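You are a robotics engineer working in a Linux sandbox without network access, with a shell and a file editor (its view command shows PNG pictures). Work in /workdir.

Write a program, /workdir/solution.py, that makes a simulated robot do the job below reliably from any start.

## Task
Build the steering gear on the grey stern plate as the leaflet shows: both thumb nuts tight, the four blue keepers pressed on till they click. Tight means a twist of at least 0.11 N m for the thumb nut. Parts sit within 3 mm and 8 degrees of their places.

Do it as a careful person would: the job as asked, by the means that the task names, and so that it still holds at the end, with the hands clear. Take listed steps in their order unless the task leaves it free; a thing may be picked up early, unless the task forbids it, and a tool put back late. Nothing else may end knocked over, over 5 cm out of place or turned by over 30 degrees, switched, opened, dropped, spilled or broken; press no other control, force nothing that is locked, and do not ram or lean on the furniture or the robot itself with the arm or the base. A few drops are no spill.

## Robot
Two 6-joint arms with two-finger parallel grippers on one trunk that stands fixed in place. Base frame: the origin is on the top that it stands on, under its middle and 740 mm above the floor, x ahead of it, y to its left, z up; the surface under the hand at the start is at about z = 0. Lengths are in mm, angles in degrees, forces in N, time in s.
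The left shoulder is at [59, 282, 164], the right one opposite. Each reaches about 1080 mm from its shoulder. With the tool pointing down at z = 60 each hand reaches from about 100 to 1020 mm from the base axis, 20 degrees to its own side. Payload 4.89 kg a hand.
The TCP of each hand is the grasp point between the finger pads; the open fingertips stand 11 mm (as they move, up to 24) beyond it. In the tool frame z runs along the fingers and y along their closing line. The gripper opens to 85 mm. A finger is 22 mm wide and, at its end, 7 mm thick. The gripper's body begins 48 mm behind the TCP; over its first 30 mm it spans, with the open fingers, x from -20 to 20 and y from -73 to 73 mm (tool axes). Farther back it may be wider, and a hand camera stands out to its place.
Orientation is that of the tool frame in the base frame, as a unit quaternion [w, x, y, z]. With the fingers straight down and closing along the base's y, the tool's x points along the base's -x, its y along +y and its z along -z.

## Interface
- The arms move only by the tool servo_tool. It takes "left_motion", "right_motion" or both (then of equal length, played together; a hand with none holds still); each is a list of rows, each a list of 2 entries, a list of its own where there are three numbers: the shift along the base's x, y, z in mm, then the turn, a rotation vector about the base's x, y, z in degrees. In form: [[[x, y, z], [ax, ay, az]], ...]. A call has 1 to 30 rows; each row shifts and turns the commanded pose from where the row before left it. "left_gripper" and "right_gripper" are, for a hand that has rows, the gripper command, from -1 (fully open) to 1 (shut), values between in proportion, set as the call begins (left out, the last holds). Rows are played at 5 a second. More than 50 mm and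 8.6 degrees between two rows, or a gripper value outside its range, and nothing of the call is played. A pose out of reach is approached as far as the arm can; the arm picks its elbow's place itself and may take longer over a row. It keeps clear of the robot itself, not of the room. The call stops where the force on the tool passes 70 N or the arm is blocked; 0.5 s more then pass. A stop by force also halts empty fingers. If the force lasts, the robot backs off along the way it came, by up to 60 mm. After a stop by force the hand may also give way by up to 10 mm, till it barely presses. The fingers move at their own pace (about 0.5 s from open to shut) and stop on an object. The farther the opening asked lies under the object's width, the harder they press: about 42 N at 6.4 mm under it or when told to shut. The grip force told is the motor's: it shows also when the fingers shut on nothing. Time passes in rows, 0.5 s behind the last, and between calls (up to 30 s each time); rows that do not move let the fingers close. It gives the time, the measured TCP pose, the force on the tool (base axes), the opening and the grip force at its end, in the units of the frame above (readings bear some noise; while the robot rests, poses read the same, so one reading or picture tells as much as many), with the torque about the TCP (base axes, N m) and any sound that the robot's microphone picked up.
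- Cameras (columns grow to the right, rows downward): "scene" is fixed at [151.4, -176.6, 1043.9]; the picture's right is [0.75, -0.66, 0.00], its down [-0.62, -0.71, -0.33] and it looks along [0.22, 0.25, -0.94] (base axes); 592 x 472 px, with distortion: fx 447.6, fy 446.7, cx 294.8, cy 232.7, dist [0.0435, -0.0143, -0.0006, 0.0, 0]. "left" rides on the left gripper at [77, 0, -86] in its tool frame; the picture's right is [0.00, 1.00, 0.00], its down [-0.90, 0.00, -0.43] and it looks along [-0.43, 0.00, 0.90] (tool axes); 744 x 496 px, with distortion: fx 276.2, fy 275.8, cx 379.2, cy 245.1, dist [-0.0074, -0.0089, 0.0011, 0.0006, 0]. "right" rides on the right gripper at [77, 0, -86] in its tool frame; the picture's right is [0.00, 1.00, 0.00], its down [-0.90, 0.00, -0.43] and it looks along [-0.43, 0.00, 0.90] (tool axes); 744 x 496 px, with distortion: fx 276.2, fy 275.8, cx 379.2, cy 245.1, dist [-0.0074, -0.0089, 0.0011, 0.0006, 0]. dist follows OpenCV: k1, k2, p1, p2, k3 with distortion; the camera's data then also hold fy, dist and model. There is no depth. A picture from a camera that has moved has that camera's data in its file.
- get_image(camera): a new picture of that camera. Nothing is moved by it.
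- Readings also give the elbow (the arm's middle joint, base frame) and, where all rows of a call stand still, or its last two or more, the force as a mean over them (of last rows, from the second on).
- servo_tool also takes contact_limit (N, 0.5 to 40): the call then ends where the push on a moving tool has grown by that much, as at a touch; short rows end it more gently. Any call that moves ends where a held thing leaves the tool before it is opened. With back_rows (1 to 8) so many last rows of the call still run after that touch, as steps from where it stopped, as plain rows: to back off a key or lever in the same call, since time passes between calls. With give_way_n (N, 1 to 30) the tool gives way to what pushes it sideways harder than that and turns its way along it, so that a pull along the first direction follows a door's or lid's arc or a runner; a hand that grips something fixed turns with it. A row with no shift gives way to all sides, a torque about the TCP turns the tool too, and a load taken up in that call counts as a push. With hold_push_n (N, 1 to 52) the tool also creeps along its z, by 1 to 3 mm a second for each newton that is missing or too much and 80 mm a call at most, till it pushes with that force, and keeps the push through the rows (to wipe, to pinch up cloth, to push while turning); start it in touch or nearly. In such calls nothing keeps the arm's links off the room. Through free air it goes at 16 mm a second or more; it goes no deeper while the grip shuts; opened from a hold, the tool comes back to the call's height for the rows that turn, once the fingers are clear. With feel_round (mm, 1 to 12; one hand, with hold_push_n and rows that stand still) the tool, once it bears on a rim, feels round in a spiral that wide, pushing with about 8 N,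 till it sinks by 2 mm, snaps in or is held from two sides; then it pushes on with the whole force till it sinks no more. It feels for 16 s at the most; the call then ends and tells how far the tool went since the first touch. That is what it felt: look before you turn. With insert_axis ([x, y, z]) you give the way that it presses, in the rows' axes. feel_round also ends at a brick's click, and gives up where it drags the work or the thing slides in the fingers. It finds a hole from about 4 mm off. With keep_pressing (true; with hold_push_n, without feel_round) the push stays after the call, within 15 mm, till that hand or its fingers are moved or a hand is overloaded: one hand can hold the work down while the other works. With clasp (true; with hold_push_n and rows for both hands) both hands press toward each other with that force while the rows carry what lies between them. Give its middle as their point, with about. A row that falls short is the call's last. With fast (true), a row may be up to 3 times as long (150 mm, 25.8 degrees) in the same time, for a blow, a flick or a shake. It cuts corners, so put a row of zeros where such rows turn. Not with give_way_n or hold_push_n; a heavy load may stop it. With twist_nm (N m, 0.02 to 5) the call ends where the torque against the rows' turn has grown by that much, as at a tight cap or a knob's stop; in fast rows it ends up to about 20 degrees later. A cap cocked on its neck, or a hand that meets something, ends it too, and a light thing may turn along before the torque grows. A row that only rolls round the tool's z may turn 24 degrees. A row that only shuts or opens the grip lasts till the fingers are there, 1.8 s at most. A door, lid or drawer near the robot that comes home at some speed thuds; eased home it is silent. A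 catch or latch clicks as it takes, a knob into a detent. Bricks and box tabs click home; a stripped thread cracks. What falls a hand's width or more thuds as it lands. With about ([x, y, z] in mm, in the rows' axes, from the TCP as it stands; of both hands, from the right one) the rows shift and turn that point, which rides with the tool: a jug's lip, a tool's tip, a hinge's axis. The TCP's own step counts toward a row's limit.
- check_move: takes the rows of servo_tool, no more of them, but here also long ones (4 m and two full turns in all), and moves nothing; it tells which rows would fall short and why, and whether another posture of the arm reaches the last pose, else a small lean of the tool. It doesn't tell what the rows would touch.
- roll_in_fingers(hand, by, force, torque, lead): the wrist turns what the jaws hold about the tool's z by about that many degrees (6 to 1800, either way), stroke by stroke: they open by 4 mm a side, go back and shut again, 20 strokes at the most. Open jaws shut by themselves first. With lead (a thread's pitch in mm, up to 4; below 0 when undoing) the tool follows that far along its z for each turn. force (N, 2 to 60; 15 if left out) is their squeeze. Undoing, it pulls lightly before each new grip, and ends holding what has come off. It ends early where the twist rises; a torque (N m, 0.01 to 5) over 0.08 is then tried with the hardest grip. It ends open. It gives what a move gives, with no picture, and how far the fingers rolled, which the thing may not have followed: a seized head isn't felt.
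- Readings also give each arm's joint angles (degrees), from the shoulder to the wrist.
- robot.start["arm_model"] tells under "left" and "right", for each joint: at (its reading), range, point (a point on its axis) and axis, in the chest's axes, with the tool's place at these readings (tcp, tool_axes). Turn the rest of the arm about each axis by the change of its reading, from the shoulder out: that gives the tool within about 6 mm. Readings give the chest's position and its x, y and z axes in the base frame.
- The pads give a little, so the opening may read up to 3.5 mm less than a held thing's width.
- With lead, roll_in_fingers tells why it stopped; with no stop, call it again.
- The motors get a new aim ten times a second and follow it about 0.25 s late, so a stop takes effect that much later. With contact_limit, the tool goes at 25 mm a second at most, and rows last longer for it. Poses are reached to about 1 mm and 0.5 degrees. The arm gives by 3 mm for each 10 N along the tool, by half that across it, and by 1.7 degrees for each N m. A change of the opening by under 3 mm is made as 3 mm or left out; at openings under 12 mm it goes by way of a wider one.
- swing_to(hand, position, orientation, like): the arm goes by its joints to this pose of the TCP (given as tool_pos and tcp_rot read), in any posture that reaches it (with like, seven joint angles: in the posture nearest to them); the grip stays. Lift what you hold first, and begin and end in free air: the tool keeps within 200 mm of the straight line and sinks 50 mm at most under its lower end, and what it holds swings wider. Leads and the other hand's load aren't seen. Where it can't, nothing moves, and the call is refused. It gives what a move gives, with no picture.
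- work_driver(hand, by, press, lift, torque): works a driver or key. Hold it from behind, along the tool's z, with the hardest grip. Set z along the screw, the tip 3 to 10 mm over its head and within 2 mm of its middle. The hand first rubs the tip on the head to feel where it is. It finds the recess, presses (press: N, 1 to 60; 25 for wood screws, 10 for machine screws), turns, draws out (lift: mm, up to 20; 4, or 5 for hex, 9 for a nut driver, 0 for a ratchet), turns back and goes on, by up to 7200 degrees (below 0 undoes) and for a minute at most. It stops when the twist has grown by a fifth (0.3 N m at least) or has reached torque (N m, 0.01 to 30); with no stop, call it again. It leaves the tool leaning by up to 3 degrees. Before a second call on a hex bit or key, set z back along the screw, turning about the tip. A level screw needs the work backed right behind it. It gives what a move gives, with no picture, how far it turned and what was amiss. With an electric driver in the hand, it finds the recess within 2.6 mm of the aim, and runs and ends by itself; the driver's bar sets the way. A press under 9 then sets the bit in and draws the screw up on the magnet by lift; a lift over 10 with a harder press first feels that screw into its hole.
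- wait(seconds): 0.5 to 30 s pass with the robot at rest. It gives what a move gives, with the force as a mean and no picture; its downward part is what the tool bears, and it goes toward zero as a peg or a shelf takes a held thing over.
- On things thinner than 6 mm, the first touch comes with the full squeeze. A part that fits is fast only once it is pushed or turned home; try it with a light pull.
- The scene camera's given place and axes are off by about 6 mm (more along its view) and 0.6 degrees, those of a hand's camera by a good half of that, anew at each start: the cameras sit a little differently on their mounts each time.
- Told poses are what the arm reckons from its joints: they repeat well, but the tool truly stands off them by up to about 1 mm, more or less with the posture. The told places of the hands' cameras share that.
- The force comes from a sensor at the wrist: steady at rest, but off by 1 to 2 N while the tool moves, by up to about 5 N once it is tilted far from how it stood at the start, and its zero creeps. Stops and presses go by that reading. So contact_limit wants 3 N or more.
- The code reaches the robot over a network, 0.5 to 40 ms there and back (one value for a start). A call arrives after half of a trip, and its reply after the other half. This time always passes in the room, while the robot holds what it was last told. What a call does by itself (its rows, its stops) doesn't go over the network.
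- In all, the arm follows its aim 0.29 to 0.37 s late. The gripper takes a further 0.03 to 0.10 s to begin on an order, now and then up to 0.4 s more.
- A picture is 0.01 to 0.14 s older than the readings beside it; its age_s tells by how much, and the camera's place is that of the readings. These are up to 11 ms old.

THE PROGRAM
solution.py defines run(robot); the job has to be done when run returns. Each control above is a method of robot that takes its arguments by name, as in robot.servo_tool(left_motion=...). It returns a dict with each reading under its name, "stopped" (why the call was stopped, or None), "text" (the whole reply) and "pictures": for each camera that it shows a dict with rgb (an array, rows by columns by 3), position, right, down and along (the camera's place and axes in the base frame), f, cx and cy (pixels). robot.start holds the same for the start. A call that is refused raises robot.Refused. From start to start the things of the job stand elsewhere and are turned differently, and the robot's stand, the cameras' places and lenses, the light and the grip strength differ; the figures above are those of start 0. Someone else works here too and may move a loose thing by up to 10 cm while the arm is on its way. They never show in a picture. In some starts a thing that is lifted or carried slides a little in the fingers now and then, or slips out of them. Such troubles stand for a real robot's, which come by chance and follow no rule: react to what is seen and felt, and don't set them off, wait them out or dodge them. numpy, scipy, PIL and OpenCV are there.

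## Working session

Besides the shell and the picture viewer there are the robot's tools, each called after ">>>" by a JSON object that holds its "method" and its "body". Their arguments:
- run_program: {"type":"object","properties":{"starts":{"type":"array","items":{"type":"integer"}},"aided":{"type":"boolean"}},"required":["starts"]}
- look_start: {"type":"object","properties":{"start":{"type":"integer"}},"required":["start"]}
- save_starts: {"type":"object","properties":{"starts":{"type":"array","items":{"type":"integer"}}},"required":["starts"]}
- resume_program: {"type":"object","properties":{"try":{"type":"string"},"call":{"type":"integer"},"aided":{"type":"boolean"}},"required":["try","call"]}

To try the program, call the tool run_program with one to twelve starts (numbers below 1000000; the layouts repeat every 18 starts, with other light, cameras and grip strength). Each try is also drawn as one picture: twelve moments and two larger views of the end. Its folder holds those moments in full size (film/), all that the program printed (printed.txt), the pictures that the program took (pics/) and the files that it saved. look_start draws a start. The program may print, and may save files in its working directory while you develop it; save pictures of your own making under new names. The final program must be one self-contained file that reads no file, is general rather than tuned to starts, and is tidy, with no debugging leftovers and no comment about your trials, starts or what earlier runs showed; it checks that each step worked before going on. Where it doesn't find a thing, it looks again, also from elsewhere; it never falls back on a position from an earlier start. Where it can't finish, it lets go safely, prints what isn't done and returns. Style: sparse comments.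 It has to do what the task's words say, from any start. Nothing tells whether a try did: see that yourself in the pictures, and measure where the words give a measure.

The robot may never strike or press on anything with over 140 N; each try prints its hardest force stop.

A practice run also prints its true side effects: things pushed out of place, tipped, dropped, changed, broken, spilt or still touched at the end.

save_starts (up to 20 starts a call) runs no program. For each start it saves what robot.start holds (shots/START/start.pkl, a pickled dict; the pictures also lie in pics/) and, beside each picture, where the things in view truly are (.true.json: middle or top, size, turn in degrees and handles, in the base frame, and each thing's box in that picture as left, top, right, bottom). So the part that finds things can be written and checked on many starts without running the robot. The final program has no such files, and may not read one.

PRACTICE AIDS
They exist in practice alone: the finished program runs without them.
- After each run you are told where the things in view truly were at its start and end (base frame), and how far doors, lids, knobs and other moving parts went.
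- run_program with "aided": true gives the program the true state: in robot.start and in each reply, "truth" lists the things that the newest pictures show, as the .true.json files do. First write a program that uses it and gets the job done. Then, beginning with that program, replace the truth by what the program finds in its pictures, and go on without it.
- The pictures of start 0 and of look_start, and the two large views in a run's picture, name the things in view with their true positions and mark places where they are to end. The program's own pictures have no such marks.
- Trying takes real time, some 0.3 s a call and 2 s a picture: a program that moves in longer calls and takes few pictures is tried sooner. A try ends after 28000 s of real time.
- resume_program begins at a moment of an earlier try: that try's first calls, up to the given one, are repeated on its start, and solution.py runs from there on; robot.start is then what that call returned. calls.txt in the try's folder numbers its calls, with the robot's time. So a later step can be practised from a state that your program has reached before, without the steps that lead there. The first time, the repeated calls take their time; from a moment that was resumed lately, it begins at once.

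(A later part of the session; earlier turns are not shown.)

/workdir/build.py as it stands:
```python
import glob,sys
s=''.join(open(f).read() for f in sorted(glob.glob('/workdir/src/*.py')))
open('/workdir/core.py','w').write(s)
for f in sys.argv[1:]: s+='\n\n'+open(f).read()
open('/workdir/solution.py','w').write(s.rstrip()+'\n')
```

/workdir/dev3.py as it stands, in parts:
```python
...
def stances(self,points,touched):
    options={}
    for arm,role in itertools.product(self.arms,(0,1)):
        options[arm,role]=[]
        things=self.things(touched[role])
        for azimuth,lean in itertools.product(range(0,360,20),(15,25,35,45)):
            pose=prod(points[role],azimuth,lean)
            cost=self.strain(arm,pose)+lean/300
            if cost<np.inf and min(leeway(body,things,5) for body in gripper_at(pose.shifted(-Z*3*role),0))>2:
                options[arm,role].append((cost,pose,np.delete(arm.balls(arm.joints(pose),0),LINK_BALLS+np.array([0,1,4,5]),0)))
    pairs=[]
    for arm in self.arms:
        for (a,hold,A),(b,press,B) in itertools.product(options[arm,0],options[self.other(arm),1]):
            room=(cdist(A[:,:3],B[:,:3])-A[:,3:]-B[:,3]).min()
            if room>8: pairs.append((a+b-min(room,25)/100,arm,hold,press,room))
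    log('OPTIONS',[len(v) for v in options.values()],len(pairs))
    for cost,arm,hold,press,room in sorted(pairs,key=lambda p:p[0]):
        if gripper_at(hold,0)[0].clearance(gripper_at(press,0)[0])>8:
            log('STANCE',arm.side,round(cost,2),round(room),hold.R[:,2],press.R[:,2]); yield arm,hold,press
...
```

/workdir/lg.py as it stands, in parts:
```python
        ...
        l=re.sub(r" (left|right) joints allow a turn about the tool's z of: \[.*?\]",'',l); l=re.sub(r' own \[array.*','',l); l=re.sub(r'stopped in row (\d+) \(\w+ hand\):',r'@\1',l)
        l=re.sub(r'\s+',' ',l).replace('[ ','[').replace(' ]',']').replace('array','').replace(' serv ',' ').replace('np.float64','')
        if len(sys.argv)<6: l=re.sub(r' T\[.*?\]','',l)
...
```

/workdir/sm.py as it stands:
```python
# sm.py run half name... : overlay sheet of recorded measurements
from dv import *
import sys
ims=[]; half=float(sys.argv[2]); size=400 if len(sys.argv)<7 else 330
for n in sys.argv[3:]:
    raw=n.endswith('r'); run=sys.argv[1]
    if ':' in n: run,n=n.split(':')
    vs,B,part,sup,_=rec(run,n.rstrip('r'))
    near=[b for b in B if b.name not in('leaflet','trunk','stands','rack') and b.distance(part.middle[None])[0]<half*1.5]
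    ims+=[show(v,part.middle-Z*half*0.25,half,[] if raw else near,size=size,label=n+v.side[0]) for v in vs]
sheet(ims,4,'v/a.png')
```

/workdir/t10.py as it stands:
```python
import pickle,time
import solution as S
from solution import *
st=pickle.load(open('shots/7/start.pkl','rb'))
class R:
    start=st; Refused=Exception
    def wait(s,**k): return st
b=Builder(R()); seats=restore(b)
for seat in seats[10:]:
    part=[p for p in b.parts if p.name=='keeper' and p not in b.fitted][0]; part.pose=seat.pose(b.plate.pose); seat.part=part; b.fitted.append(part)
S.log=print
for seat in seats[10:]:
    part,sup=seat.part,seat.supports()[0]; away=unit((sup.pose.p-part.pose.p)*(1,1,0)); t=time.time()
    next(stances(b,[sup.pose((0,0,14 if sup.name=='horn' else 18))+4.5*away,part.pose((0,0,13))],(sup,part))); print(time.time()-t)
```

```bash
cd /workdir && sed -i 's/things=self.things(touched\[role\])/things=self.things(*touched[:role+1])/' dev3.py && sed -i 's/^S.log=print/S.log=S._print/' t10.py && python3 build.py dev_log.py dev_state.py dev3.py && OMP_NUM_THREADS=1 python3 t10.py 2>&1 | tail -14 | cut -c1-160
```

```text
1.634605884552002
PRINT 1.634605884552002
OPTIONS [66, 66, 66, 66] 680
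STANCE left 0.16 24 [-0.21 -0.37 -0.91] [ 0.66  0.24 -0.71]
1.734976053237915
PRINT 1.734976053237915
OPTIONS [66, 64, 66, 65] 1472
STANCE left 0.06 26 [-0.13 -0.22 -0.97] [ 0.44  0.37 -0.82]
1.7020716667175293
PRINT 1.7020716667175293
OPTIONS [59, 62, 64, 64] 300
STANCE left 0.35 47 [ 0.71 -0.   -0.71] [-0.71  0.   -0.71]
1.6336863040924072
PRINT 1.6336863040924072
```

>>> {"method": "resume_program", "body": {"try": "015_start7", "call": 941}}

```text
start 7: the program ran to its end; ended at 1788 s after 359 calls; force stops 0; side effects: none; picture: runs/017_start7/film.png
truly, at the start (base frame, mm): steering servo middle [235.0, -338.0, 32.0], turned 21.0 degrees; rudder bush middle [217.0, 90.0, 14.0], turned -137.0 degrees; rudder bush middle [517.0, -215.0, 14.0], turned 171.0 degrees; red tiller middle [515.0, 240.0, 7.0], turned -60.0 degrees; green tiller middle [359.0, -75.0, 13.0], turned 31.0 degrees; servo horn middle [436.0, -221.0, 10.0], turned -129.0 degrees; tie bar middle [538.0, 74.0, 3.0], turned -86.0 degrees; drag link middle [460.0, 71.0, 15.0], turned -93.0 degrees; thumb nut middle [149.0, -14.0, 11.0], turned -108.0 degrees; thumb nut middle [248.0, -181.0, 10.0], turned 0.0 degrees; link keeper middle [608.0, 280.0, 7.0], turned 82.0 degrees; link keeper middle [498.0, -1.0, 7.0], turned -21.0 degrees; link keeper middle [203.0, -174.0, 7.0], turned -27.0 degrees; link keeper middle [495.0, -107.0, 7.0], turned -85.0 degrees; leaflet middle [664.0, -29.0, 133.0], turned -91.0 degrees
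truly, at the end (base frame, mm): steering servo middle [270.0, 110.0, 45.0], turned -90.0 degrees; rudder bush middle [370.0, 20.0, 50.0], turned -156.0 degrees; rudder bush middle [370.0, 119.0, 50.0], turned -136.0 degrees; red tiller middle [350.0, 119.0, 57.0], turned -90.0 degrees; green tiller middle [335.0, 20.0, 56.0], turned -90.0 degrees; servo horn middle [285.0, 96.0, 73.0], turned -90.0 degrees; tie bar middle [329.0, 70.0, 70.0], turned -91.0 degrees; drag link middle [300.0, 58.0, 70.0], turned -92.0 degrees; thumb nut middle [270.0, 69.0, 63.0], turned -117.0 degrees; thumb nut middle [270.0, 151.0, 63.0], turned 107.0 degrees; link keeper middle [329.0, 119.0, 80.0], turned 41.0 degrees; link keeper middle [298.0, 20.0, 77.0], turned -68.0 degrees; link keeper middle [300.0, 96.0, 81.0], turned -61.0 degrees; link keeper middle [328.0, 20.0, 79.0], turned -26.0 degrees; wheelhouse roof middle [280.0, 390.0, 12.0], turned -90.0 degrees; leaflet middle [664.0, -29.0, 133.0], turned -91.0 degrees
calls 359 time 1788.0 cpu 17
```

```bash
cd /workdir; sed -n '/^PLACED/,$p' runs/017_start7/log.txt | grep -E "^P |^H|^PLACED|^STANCE|^MEASURE|heard|stopped" | grep -v TOUCH | sed -E "s/ own .*//; s/ +/ /g; s/array//g; s/np.float64//g; s/False//; s/(left|right) joints allow[^]]*\]//" | cut -c1-170; python3 sm.py 017_start7 50 p0r p1r p2r p3r
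```

```text
PLACED 174
STANCE left 0.17 29 [-0.32 -0.27 -0.91] [ 0.54 0.45 -0.71]
MEASURE m21 keeper 0.91 at [-40.31 49.62 74.59] moved [0.06 0.05 0.52] [ 0.38 -0.45 -0.03] tilt 2.0 sup [(([-0.44, 48.96, 63.46]), (0.2))]
H touch [ 0.52 0.34 -0.03]
H [ 0.52 -0.26 -0.23] [-0.9 2.7 8.3] 
H [ 0.52 -0.06 -0.43] [-2.3 1.5 23. ] 
H [ 0.62 -0.16 -0.43] [-2.6 4.3 28.6] 
P 0 4 [-0.29 0.08 0.13] [-0.1 0.2 4.3] H [-0.1 0. 0. ] [-2.9 4.3 28.7] 
P 0 5 [-0.39 0.08 -0.07] [-0.2 0.1 6.6] H [-0.1 0. 0. ] [-3.3 4.1 28.9] 
P 0 6 [-0.69 0.08 -0.57] [-0.9 -0.1 8.3] H [-0.1 0. 0. ] [-3. 4.1 28.5] 
#209 1632s r serv press<job p[-48. 43.21 111.12] F[-3.1 1.1 7.3] T[ 0.39 -0.48 -0.01] g0.0/35.0  heard: snap
P 0 7 [-0.49 -0.12 -1.27] [-1.5 1.4 10. ] H [-0.2 -0.1 0. ] [-3.2 4.7 29.5] True
MEASURE m22 keeper 0.94 at [-40.71 49.49 73.47] moved [-0.4 -0.14 -1.12] [ 0.11 -0.14 -0.02] tilt 2.2 sup [(([-0.72, 49. , 63.48]), (0.7))]
STANCE left 0.16 25 [-0.21 -0.37 -0.91] [ 0.66 0.24 -0.71]
MEASURE m23 keeper 0.88 at [-41.97 -50.24 73.25] moved [-0.11 0.11 -0.34] [ 0.18 -0.71 0.24] tilt 3.1 sup [(([ -0.9 , -49.7 , 63.81]), (0.1))]
H touch [0.86 0.15 0.37]
H [ 1.56 0.05 -0.63] [1.1 0.6 5.4] 
H [ 1.56 -0.05 -0.83] [-0.4 4.9 20.6] 
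H [ 1.66 -0.05 -0.93] [-2.2 5.6 29. ] 
P 1 3 [-0.1 -0.14 1.31] [ 0.1 -0.3 4.4] H [ 0.1 -0.2 0. ] [-1.9 5. 28.5] 
P 1 4 [-0.3 -0.04 0.91] [-0.3 -0.1 6.3] H [ 0.2 -0.2 0. ] [-1.8 4.7 28.4] 
P 1 5 [-0.1 -0.24 0.81] [-0.5 -0.2 6.4] H [ 0.2 -0.2 0. ] [-1.6 4.5 28.5] 
#255 1681s r serv press<job p[-51.35 -53.5 110.96] F[-1.4 -0.7 6.3] T[ 0.21 -0.53 -0.01] g0.0/35.2  heard: snap
P 1 6 [-0.2 -0.14 -0.09] [ 0.5 -0.2 9.6] H [ 0.1 -0.3 0.1] [-2.2 4.7 28.7] True
MEASURE m24 keeper 0.9 at [-41.79 -50.28 72.27] moved [ 0.18 -0.04 -0.98] [ 0.16 -0.45 0.2 ] tilt 3.6 sup [(([ -1.11, -49.84, 63.78]), (0.3))]
STANCE left 0.06 26 [-0.13 -0.22 -0.97] [ 0.44 0.37 -0.82]
MEASURE m25 keeper 0.94 at [-71.77 -50.29 71.57] moved [ 0.26 -0.71 -0.24] [-0.74 -1.16 -0.84] tilt 3.9 sup [(([ -1.06, -49.83, 63.89]), (0.4))]
H touch [ 0.49 0.1 -0.04]
H [ 0.99 -0.4 -0.44] [0.9 1.7 6.4] 
H [ 1.39 -0.3 -0.84] [-2. 3.3 22.4] 
H [ 1.49 -0.4 -0.84] [-3.2 3.6 27.7] 
P 2 2 [-0.32 0.15 3.32] [-0.2 -0.2 4.4] H [ 0. -0.1 0. ] [-3.3 3.1 27.7] 
P 2 3 [-0.52 0.05 2.32] [-0.7 -0.5 5.9] H [-0.1 -0.2 0.1] [-3.7 2.8 27.9] 
P 2 4 [-0.62 0.25 1.72] [-0.7 -0.4 6.2] H [-0.2 -0.3 0.1] [-4.1 2.5 28.1] 
P 2 5 [-0.92 0.45 0.12] [-1.1 -0.2 6.9] H [-0.5 -0.3 0.4] [-5. 2.3 29.1] 
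#300 1726s r serv press<job p[-76.76 -53.66 109.87] F[-1.6 0.2 5.4] T[ 0.29 -0.25 0.05] g0.0/35.2  heard: snap
P 2 6 [-0.62 -0.25 -0.68] [-0.3 0.7 7.5] H [-0.5 -0.3 0.4] [-5.1 2.5 29.1] True
MEASURE m26 keeper 0.95 at [-71.4 -50.56 70.54] moved [ 0.38 -0.27 -1.03] [-0.12 -0.51 -0.15] tilt 4.4 sup [(([ -1.06, -49.82, 63.93]), (0.6))]
STANCE right 0.29 39 [ 0.57 -0. -0.82] [-0.71 0. -0.71]
MEASURE m27 keeper 0.89 at [-68.77 25.45 74.21] moved [ 0.45 0.18 -0.02] [-0.21 0.17 0.15] tilt 2.2 sup [(([-100.09, 25.75, 64.65]), (-0.1))]
H touch [-0.34 0.06 -1.29]
H [-0.14 0.06 -1.39] [-2.1 0. 7.5] 
H [-0.04 0.16 -1.59] [-4.3 -5.5 20. ] 
H [-0.14 0.06 -1.69] [-2.9 -3.9 24.4] 
P 3 4 [ 0.92 -0.73 0.28] [0. 0.9 5.8] H [0. 0. 0.] [-2.9 -3.7 24.2] 
P 3 5 [ 1.22 -0.33 -0.62] [1.5 0.1 7.9] H [0. 0. 0.] [-3. -3.7 24.1] 
P 3 6 [ 1.52 -0.13 -0.92] [0.8 0. 9.9] H [0. 0.1 0. ] [-2.9 -3.7 24.2] 
#347 1776s r wait press<job p[-108.59 25.86 103.08] F[-3.8 -3.3 21.6] T[-0.07 -0.35 -0.03] g0.0/34.4 heard: snap
P 3 7 [ 0.82 -0.23 -1.22] [-2.5 1.2 13.1] H [0.1 0.1 0.1] [-2.8 -3.6 24.3] True
MEASURE m28 keeper 0.93 at [-69.23 25.71 74.29] moved [-0.47 0.27 0.08] [ 0.29 -1.23 -0.42] tilt 1.3 sup [(([-99.81, 25.72, 64.15]), (-0.0))]
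```

View /workdir/v/a.png

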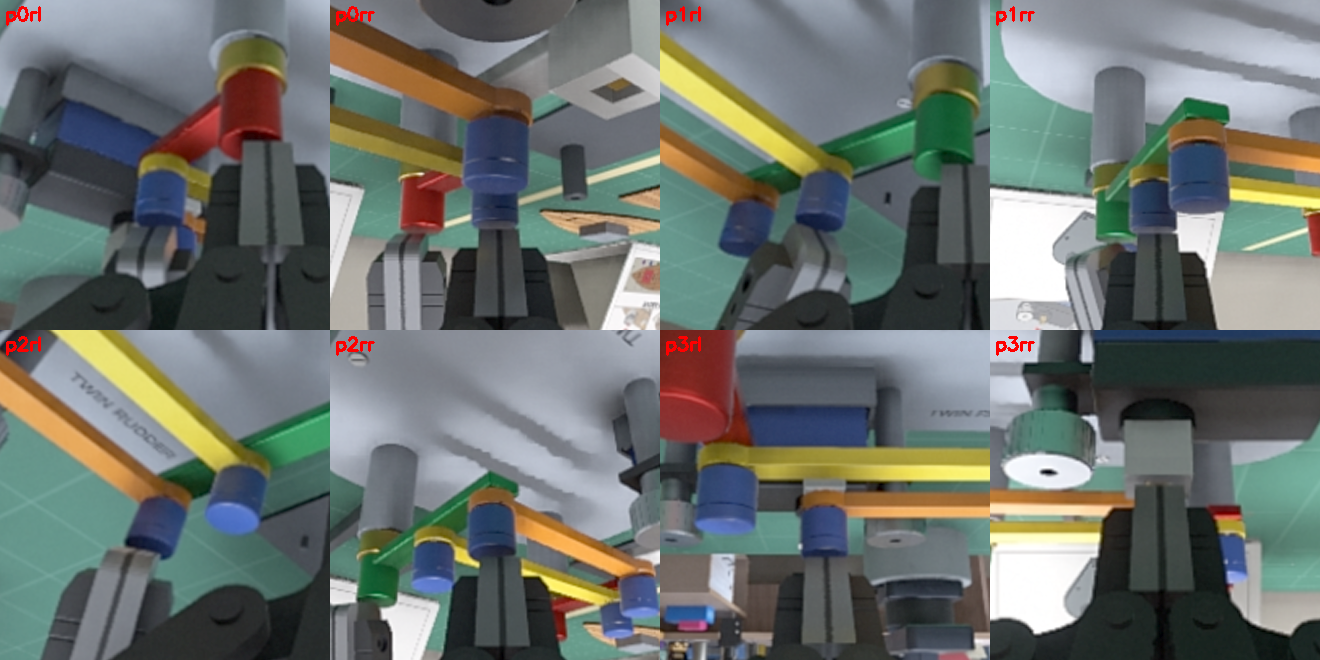

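```bash
cd /workdir && ls && wc -l src/*.py dev*.py
```

```text
build.py
cal0.pkl
col.pkl
core.py
dev1.py
dev2.py
dev3.py
dev_fit.py
dev_log.py
dev_rec.py
dev_state.py
dv.py
lg.py
lib0.py
log.txt
m1.py
m2.py
m3.py
m4.py
mkstate.py
mont.py
o1.txt
o2.txt
pics
plate_fit.pkl
runs
shots
sm.py
solution.py
src
start0
t1.py
t10.py
t2.py
t3.py
t4.py
t5.py
t6.py
t7.py
t8.py
t9.py
v
vz.py
    87 src/a_geom.py
   146 src/b_shape.py
    98 src/c_parts.py
   227 src/d_vision.py
   193 src/e_arm.py
   177 src/f_cell.py
   262 src/g_find.py
   127 src/h_survey.py
   204 src/i_grasp.py
   140 src/j_hands.py
   251 src/k_build.py
    12 dev1.py
     1 dev2.py
    66 dev3.py
    67 dev_fit.py
    78 dev_log.py
     7 dev_rec.py
    16 dev_state.py
  2159 total
```

```bash
cd /workdir && cat src/a_geom.py src/b_shape.py src/c_parts.py
```

```text
"""Builds the model boat's steering gear on the stern plate (lengths in mm, angles in degrees)."""
import functools
import itertools

import cv2
import numpy as np
from scipy import linalg, ndimage
from scipy.spatial.distance import cdist
from scipy.spatial.transform import Rotation

X, Y, Z = np.eye(3)
DOWN = np.diag([-1.0, 1.0, -1.0])
SIDES = ("left", "right")


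class Trouble(Exception):
    """A step didn't work."""


# ---------------------------------------------------------------- geometry

def unit(v):
    v = np.asarray(v, float)
    return v / np.linalg.norm(v, axis=-1, keepdims=True)


def spin(vector):
    """Rotation matrix of a rotation vector in radians."""
    return cv2.Rodrigues(np.asarray(vector, float))[0]


def rot(axis, degrees):
    return spin(unit(axis) * np.radians(degrees))


def rotvec(matrix):
    return Rotation.from_matrix(matrix).as_rotvec()


def between(a, b):
    """The least rotation that takes direction a to direction b."""
    axis = np.cross(a, b)
    if np.linalg.norm(axis) < 1e-9:
        return np.eye(3) if np.dot(a, b) > 0 else rot(np.cross(a, X if abs(a[0]) < 0.9 else Y), 180)
    return rot(axis, angle(a, b))


def angle(a, b):
    return np.degrees(np.arccos(np.clip(unit(a) @ unit(b), -1, 1)))


def heading(v):
    return np.degrees(np.arctan2(v[1], v[0]))


def wrap(degrees, period=360.0):
    return (degrees + period / 2) % period - period / 2


class Pose:
    def __init__(self, p=(0, 0, 0), R=None):
        self.p = np.array(p, float)
        self.R = np.eye(3) if R is None else np.array(R, float)

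    def __matmul__(self, other):
        return Pose(self.p + self.R @ other.p, self.R @ other.R)

    def __call__(self, points):
        return np.asarray(points, float) @ self.R.T + self.p

    def local(self, points):
        return (np.asarray(points, float) - self.p) @ self.R

    def inv(self):
        return Pose(-self.p @ self.R, self.R.T)

    def shifted(self, shift):
        return Pose(self.p + shift, self.R)

    def turned(self, R, about=None):
        about = self.p if about is None else np.asarray(about, float)
        return Pose(about + R @ (self.p - about), R @ self.R)

    def gap_to(self, other):
        """Distance and angle to another pose."""
        return np.linalg.norm(other.p - self.p), np.degrees(np.linalg.norm(rotvec(other.R @ self.R.T)))


# ---------------------------------------------------------------- shapes

def spaced(length, step):
    count = max(2, int(length / step + 0.37))
    return (np.arange(count) + 0.5) / count


class Shape:
    """Boxes (x0, x1, y0, y1, z0, z1, colour) and upright cylinders (x, y, radius, z0, z1, colour).

    Rings (x, y, radius, z, side) and lines (start, end, side) are further edges, such as the rims of
    holes, seen from above (side 1) or from below (-1).
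    """

    def __init__(self, boxes=(), cylinders=(), rings=(), lines=(), step=1.5):
        self.boxes = np.array([b[:6] for b in boxes], float).reshape(-1, 6)
        self.cylinders = np.array([c[:5] for c in cylinders], float).reshape(-1, 5)
        self.colours = [s[6:] for s in boxes] + [s[5:] for s in cylinders]
        self.step = step
        lines = list(lines)
        for box in self.boxes:
            for ends in itertools.combinations(itertools.product(*box.reshape(3, 2)), 2):
                if np.count_nonzero(np.subtract(*ends)) == 1:
                    lines.append((*ends, 0))
        rings = list(rings) + [(x, y, r, z, 0) for x, y, r, *ends in self.cylinders for z in ends]
        points, tangents, sides = [], [], []
        for a, b, side in lines:
            d = np.subtract(b, a)
            t = spaced(np.linalg.norm(d), step)
            points.append(a + t[:, None] * d)
            tangents.append(np.tile(unit(d), (len(t), 1)))
            sides.append(np.full(len(t), side))
        for x, y, r, z, side in rings:
            t = 2 * np.pi * spaced(max(2 * np.pi * r, 12 * min(step, 4)), step)
            points.append(np.c_[x + r * np.cos(t), y + r * np.sin(t), np.full(len(t), z)])
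            tangents.append(np.c_[-np.sin(t), np.cos(t), 0 * t])
            sides.append(np.full(len(t), side))
        points, tangents, sides = np.vstack(points), np.vstack(tangents), np.concatenate(sides)
        keep = (sides != 0) | self.creased(points, tangents)
        self.points, self.tangents, self.sides = points[keep], tangents[keep], sides[keep]
        self.low, self.high = self.points.min(0), self.points.max(0)
        self.middle = (self.low + self.high) / 2
        self.radius = np.linalg.norm(self.points - self.middle, axis=1).max()

    def balls(self):
        """A few balls (x, y, z, radius) that cover the shape."""
        cells = np.floor((self.points - self.low) / 17).astype(int)
        groups = [self.points[(cells == cell).all(1)] for cell in np.unique(cells, axis=0)]
        return np.array([(*(g.min(0) + g.max(0)) / 2, np.linalg.norm(np.ptp(g, axis=0)) / 2 + 2) for g in groups])

    def creased(self, points, tangents):
        """Which points lie on a true edge rather than on a flat face or inside."""
        first = np.where(np.abs(tangents[:, 2:]) > 0.5, X, Z)
        second = np.cross(tangents, first)
        inside = sum(self.distance(points + 0.2 * (np.cos(a) * first + np.sin(a) * second)) < 0
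                     for a in np.radians(np.arange(22.5, 360, 45)))
        return (inside != 4) & (inside < 8)

    def edges(self, eye):
        """Edge points and tangents, with the cylinders' outlines as seen from eye, and which face it."""
        points, tangents = [self.points], [self.tangents]
        for x, y, r, z0, z1 in self.cylinders:
            d = eye[:2] - (x, y)
            spread = np.arccos(min(1.0, r / max(np.hypot(*d), 1e-6)))
            z = z0 + (z1 - z0) * spaced(z1 - z0, self.step)
            for a in np.arctan2(d[1], d[0]) + np.array([-spread, spread]):
                points.append(np.c_[np.full(len(z), x + r * np.cos(a)), np.full(len(z), y + r * np.sin(a)), z])
                tangents.append(np.tile(Z, (len(z), 1)))
        points = np.vstack(points)
        facing = np.ones(len(points), bool)
        facing[:len(self.sides)] = self.sides * (eye[2] - self.points[:, 2]) >= 0
        return points, np.vstack(tangents), facing

    def spans(self, eye, rays, grow=0.0):
        """For each ray from eye and each solid: where along it the ray enters and leaves."""
        rays = np.where(np.abs(rays) < 1e-9, 1e-9, rays)
        near, far = [], []
        if len(self.boxes):
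            a = (self.boxes[:, 0::2] - grow - eye) / rays[:, None]
            b = (self.boxes[:, 1::2] + grow - eye) / rays[:, None]
            near.append(np.minimum(a, b).max(2))
            far.append(np.maximum(a, b).min(2))
        if len(self.cylinders):
            c = self.cylinders
            offset = eye[:2] - c[:, :2]
            square = (rays[:, :2] ** 2).sum(1)[:, None]
            mid = -(rays[:, :2] @ offset.T) / square
            rest = mid ** 2 - ((offset ** 2).sum(1) - (c[:, 2] + grow) ** 2) / square
            half = np.where(rest > 0, np.sqrt(np.abs(rest)), -1.0)
            a, b = (c[:, 3] - grow - eye[2]) / rays[:, 2:], (c[:, 4] + grow - eye[2]) / rays[:, 2:]
            near.append(np.maximum(mid - half, np.minimum(a, b)))
            far.append(np.minimum(mid + half, np.maximum(a, b)))
        return np.hstack(near), np.hstack(far)

    def hides(self, eye, points, grow=-0.05, slack=0.0):
        rays = points - eye
        near, far = self.spans(eye, rays, grow)
        end = 1 - slack / np.linalg.norm(rays, axis=1, keepdims=True)
        return ((near < far) & (near < end) & (far > 0)).any(1)

    def distance(self, points):
        """Signed distance from points to the shape."""
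        best = np.full(len(points), np.inf)
        if len(self.boxes):
            d = np.maximum(self.boxes[:, 0::2] - points[:, None], points[:, None] - self.boxes[:, 1::2])
            best = (np.linalg.norm(np.maximum(d, 0), axis=2) + np.minimum(d.max(2), 0)).min(1)
        if len(self.cylinders):
            c = self.cylinders
            a = np.linalg.norm(points[:, None, :2] - c[:, :2], axis=2) - c[:, 2]
            b = np.maximum(c[:, 3] - points[:, 2:], points[:, 2:] - c[:, 4])
            d = np.hypot(np.maximum(a, 0), np.maximum(b, 0)) + np.minimum(np.maximum(a, b), 0)
            best = np.minimum(best, d.min(1))
        return best


class Body:
    """A shape at a pose, with the views that show it there."""

    def __init__(self, shape, pose, name=""):
        self.shape, self.pose, self.name, self.views = shape, pose, name, []

    @property
    def middle(self):
        return self.pose(self.shape.middle)

    @property
    def points(self):
        return self.pose(self.shape.points)

    def distance(self, points, limit=np.inf):
        """Signed distances of points; those farther off than limit only get a lower bound."""
        local = self.pose.local(points)
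        result = np.maximum(self.shape.low - local, local - self.shape.high).max(1)
        near = result < limit
        if near.any():
            result[near] = self.shape.distance(local[near])
        return result

    def clearance(self, other, limit=15.0):
        apart = np.linalg.norm(self.middle - other.middle) - self.shape.radius - other.shape.radius
        if apart > limit:
            return limit
        return min(limit, self.distance(other.points, limit).min(), other.distance(self.points, limit).min())


# ---------------------------------------------------------------- the kit
# The plate's frame lies on the mat between the rudder tubes, with x towards the rounded end.

TUBES = ((0, 50), (0, -50))
STUDS = ((-100, -1), (-100, 81))
TUBE_TOP, STUD_TOP, ARM_LEVEL, ARM_THICK, PIN_TOP, LINK_THICK = 54.0, 64.0, 64.0, 4.5, 19.0, 4.5


def square(half, z, side):
    corners = [(-half, -half, z), (half, -half, z), (half, half, z), (-half, half, z)]
    return [(corners[i - 1], corners[i], side) for i in range(4)]


def tiller_shape(colour, length, pins):
    return Shape([(-length, 0, -5.8, 5.8, 0, ARM_THICK, colour)],
                 [(0, 0, 8, 0, 17.8, colour), (0, 0, 2.9, -32.7, 0, "steel")]
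                 + [(-x, 0, 2.2, ARM_THICK, 18.6, "steel") for x in pins], step=1.2)


def link_shape(colour, half):
    return Shape([(-half, half, -4.5, 4.5, 0, 4.3, colour)], [(x, 0, 7, 0, 4.3, colour) for x in (-half, half)],
                 [(x, 0, 2.8, z, side) for x in (-half, half) for z, side in ((4.3, 1), (0, -1))], step=1.2)


PLATE = Shape(
    [(-129.8, -20, -99.7, 99.7, 0, 12), (-20, 34.6, -45, 45, 0, 12),
     (-118.5, -115.4, 6.5, 73.5, 12, 27.2), (-84.6, -81.5, 6.5, 73.5, 12, 27.2),
     (-118.5, -81.5, 6.5, 9.6, 12, 27.2), (-118.5, -81.5, 70.4, 73.5, 12, 27.2)],
    [(-20, y, 54.6, 0, 12) for y in (-45, 45)] + [(*at, 10.85, 12, 53.7) for at in TUBES]
    + [(*at, 5.95, 12, 48) for at in STUDS] + [(*at, 2, 48, 63.5) for at in STUDS],
    [(*at, 6.15, 53, 1) for at in TUBES]
    + [(*at, 2.9, 12.8, 1) for at in ((25, 0), (-45, 90), (-45, -90), (-120, -90))], step=2.5)

STANDS = Shape(
    [(-125, 55, 135, 225, 0, 3.8), (-125, 55, -235, -138, 0, 3.8)],
    [(35, 180, 7, 3.8, 37.7), (35, -165, 7, 3.8, 37.7), (-105, 155, 2.4, 3.8, 12.5), (-105, 205, 1.7, 3.8, 9.5),
     (-105, -160, 1.7, 3.8, 9.5), (-105, -215, 2.4, 3.8, 12.5)], step=3)
RACK = Shape([(66, 150, 26, 34, 0, 11.9), (66, 150, -34, -26, 0, 11.9), (103, 113, -26, 26, 0, 3.8)], step=2)

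# The leaflet's frame lies on the middle of its foot edge, with x up its face and z out of it.
LEAFLET_SLOPE, LEAFLET_FOOT = 60.2, 5.0
LEAFLET_FACE = Shape([(0, 298, -210, 210, -2, 0)],
                     lines=[((7, -202, 0), (7, 202, 0), 1)] + [((7, y, 0), (260, y, 0), 1) for y in (-202, 202)], step=8)
LEAFLET = Shape([(-2, 300, -212, 212, -180, 1.5)], step=8)

TRUNK = Shape([(-115, 74, -40, 40, 75, 135)], [(0, 0, 53, 0, 75), (60, 420, 92, 0, 60), (60, -420, 92, 0, 60)], step=6)

SHAPES = {
    "servo": Shape([(-14.6, 14.6, -29.9, 29.9, 0, 46.3, "dark"), (-11, 11, -48, 48, 36, 39.1, "dark"),
                    (-3, 3, -17, -11, 52, 63.5, "brass")], [(0, -14, 10, 46.3, 51.7, "dark")],
                   [(0, y, 3, z, side) for y in (-41, 41) for z, side in ((39.1, 1), (36, -1))]),
    "nut": Shape([], [(0, 0, 5.8, 0, 9.5, "steel"), (0, 0, 11, 9.5, 22, "steel")],
                 [(0, 0, 2.2, 22, 1), (0, 0, 2.2, 0, -1)], step=1),
    "bush": Shape([], [(0, 0, 5.9, 0.3, 18.4, "brass"), (0, 0, 9.5, 18.4, 27.7, "brass")],
                  [(0, 0, 3.2, 27.2, 1), (0, 0, 3.2, 0.3, -1)], step=1),
    "red tiller": tiller_shape("red", 47, (40,)),
    "green tiller": tiller_shape("green", 77, (40, 70)),
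    "horn": Shape([(-8.05, 8.05, -8.05, 8.05, 0, 14, "white"), (8, 37, -6, 6, 0, ARM_THICK, "white")],
                  [(30, 0, 2.35, ARM_THICK, 19, "steel")], lines=square(3.15, 14, 1) + square(3.15, 0, -1), step=1),
    "tie bar": link_shape("yellow", 50),
    "drag link": link_shape("orange", 38),
    "keeper": Shape([], [(0, 0, 6.85, 0.2, 12.7, "blue")], [(0, 0, 2.8, 0.2, -1)], step=1),
}
KIT = {"drag link": 1, "tie bar": 1, "red tiller": 1, "green tiller": 1, "servo": 1, "bush": 2, "keeper": 4, "horn": 1, "nut": 2}
ROUND, LINKS, TILLERS = ("nut", "bush", "keeper"), ("tie bar", "drag link"), ("red tiller", "green tiller")


# ---------------------------------------------------------------- the gripper

CAMERA_CASE = Shape([(38, 100, -14, 14, -126, -100), (66, 96, -14, 14, -100, -84)], step=7)


def tip_reach(gap):
    """How far the fingertips stand beyond the TCP at an opening."""
    return np.sqrt(57.15 ** 2 - (gap / 2 - 5) ** 2) - 32.9


@functools.lru_cache(maxsize=None)
def gripper_shapes(gap):
    """The fingers, the rest of the hand, and its camera."""
    def both(half_width, inner, outer, z0, z1):
        return [(-half_width, half_width, inner, outer, z0, z1), (-half_width, half_width, -outer, -inner, z0, z1)]

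    h, tip = gap / 2, tip_reach(gap)
    fingers = Shape(both(11, h, h + 7.5, tip - 38, tip) + both(8, h + 7.5, h + 13.5, tip - 38, tip - 6), step=2)
    links = both(12, h, h + 25, tip - 44, tip - 37)
    for back in (56, 68, 80, 92, 104):
        outer = np.interp(back, (54, 90), (h + 32, max(68, h + 31)))
        links += both(20, max(0.0, h * (110 - back) / 70 - 8), outer, tip - back, tip - back + 12)
    hand = Shape(links + [(-20, 20, -40, 40, -104, -48), (-55, -34, -19, 19, -121, -82)], [(0, 0, 38, -200, -103)],
                 step=7)
    return fingers, hand, CAMERA_CASE


def gripper_at(pose, gap):
    return [Body(shape, pose, "gripper") for shape in gripper_shapes(round(gap * 2) / 2)]
```

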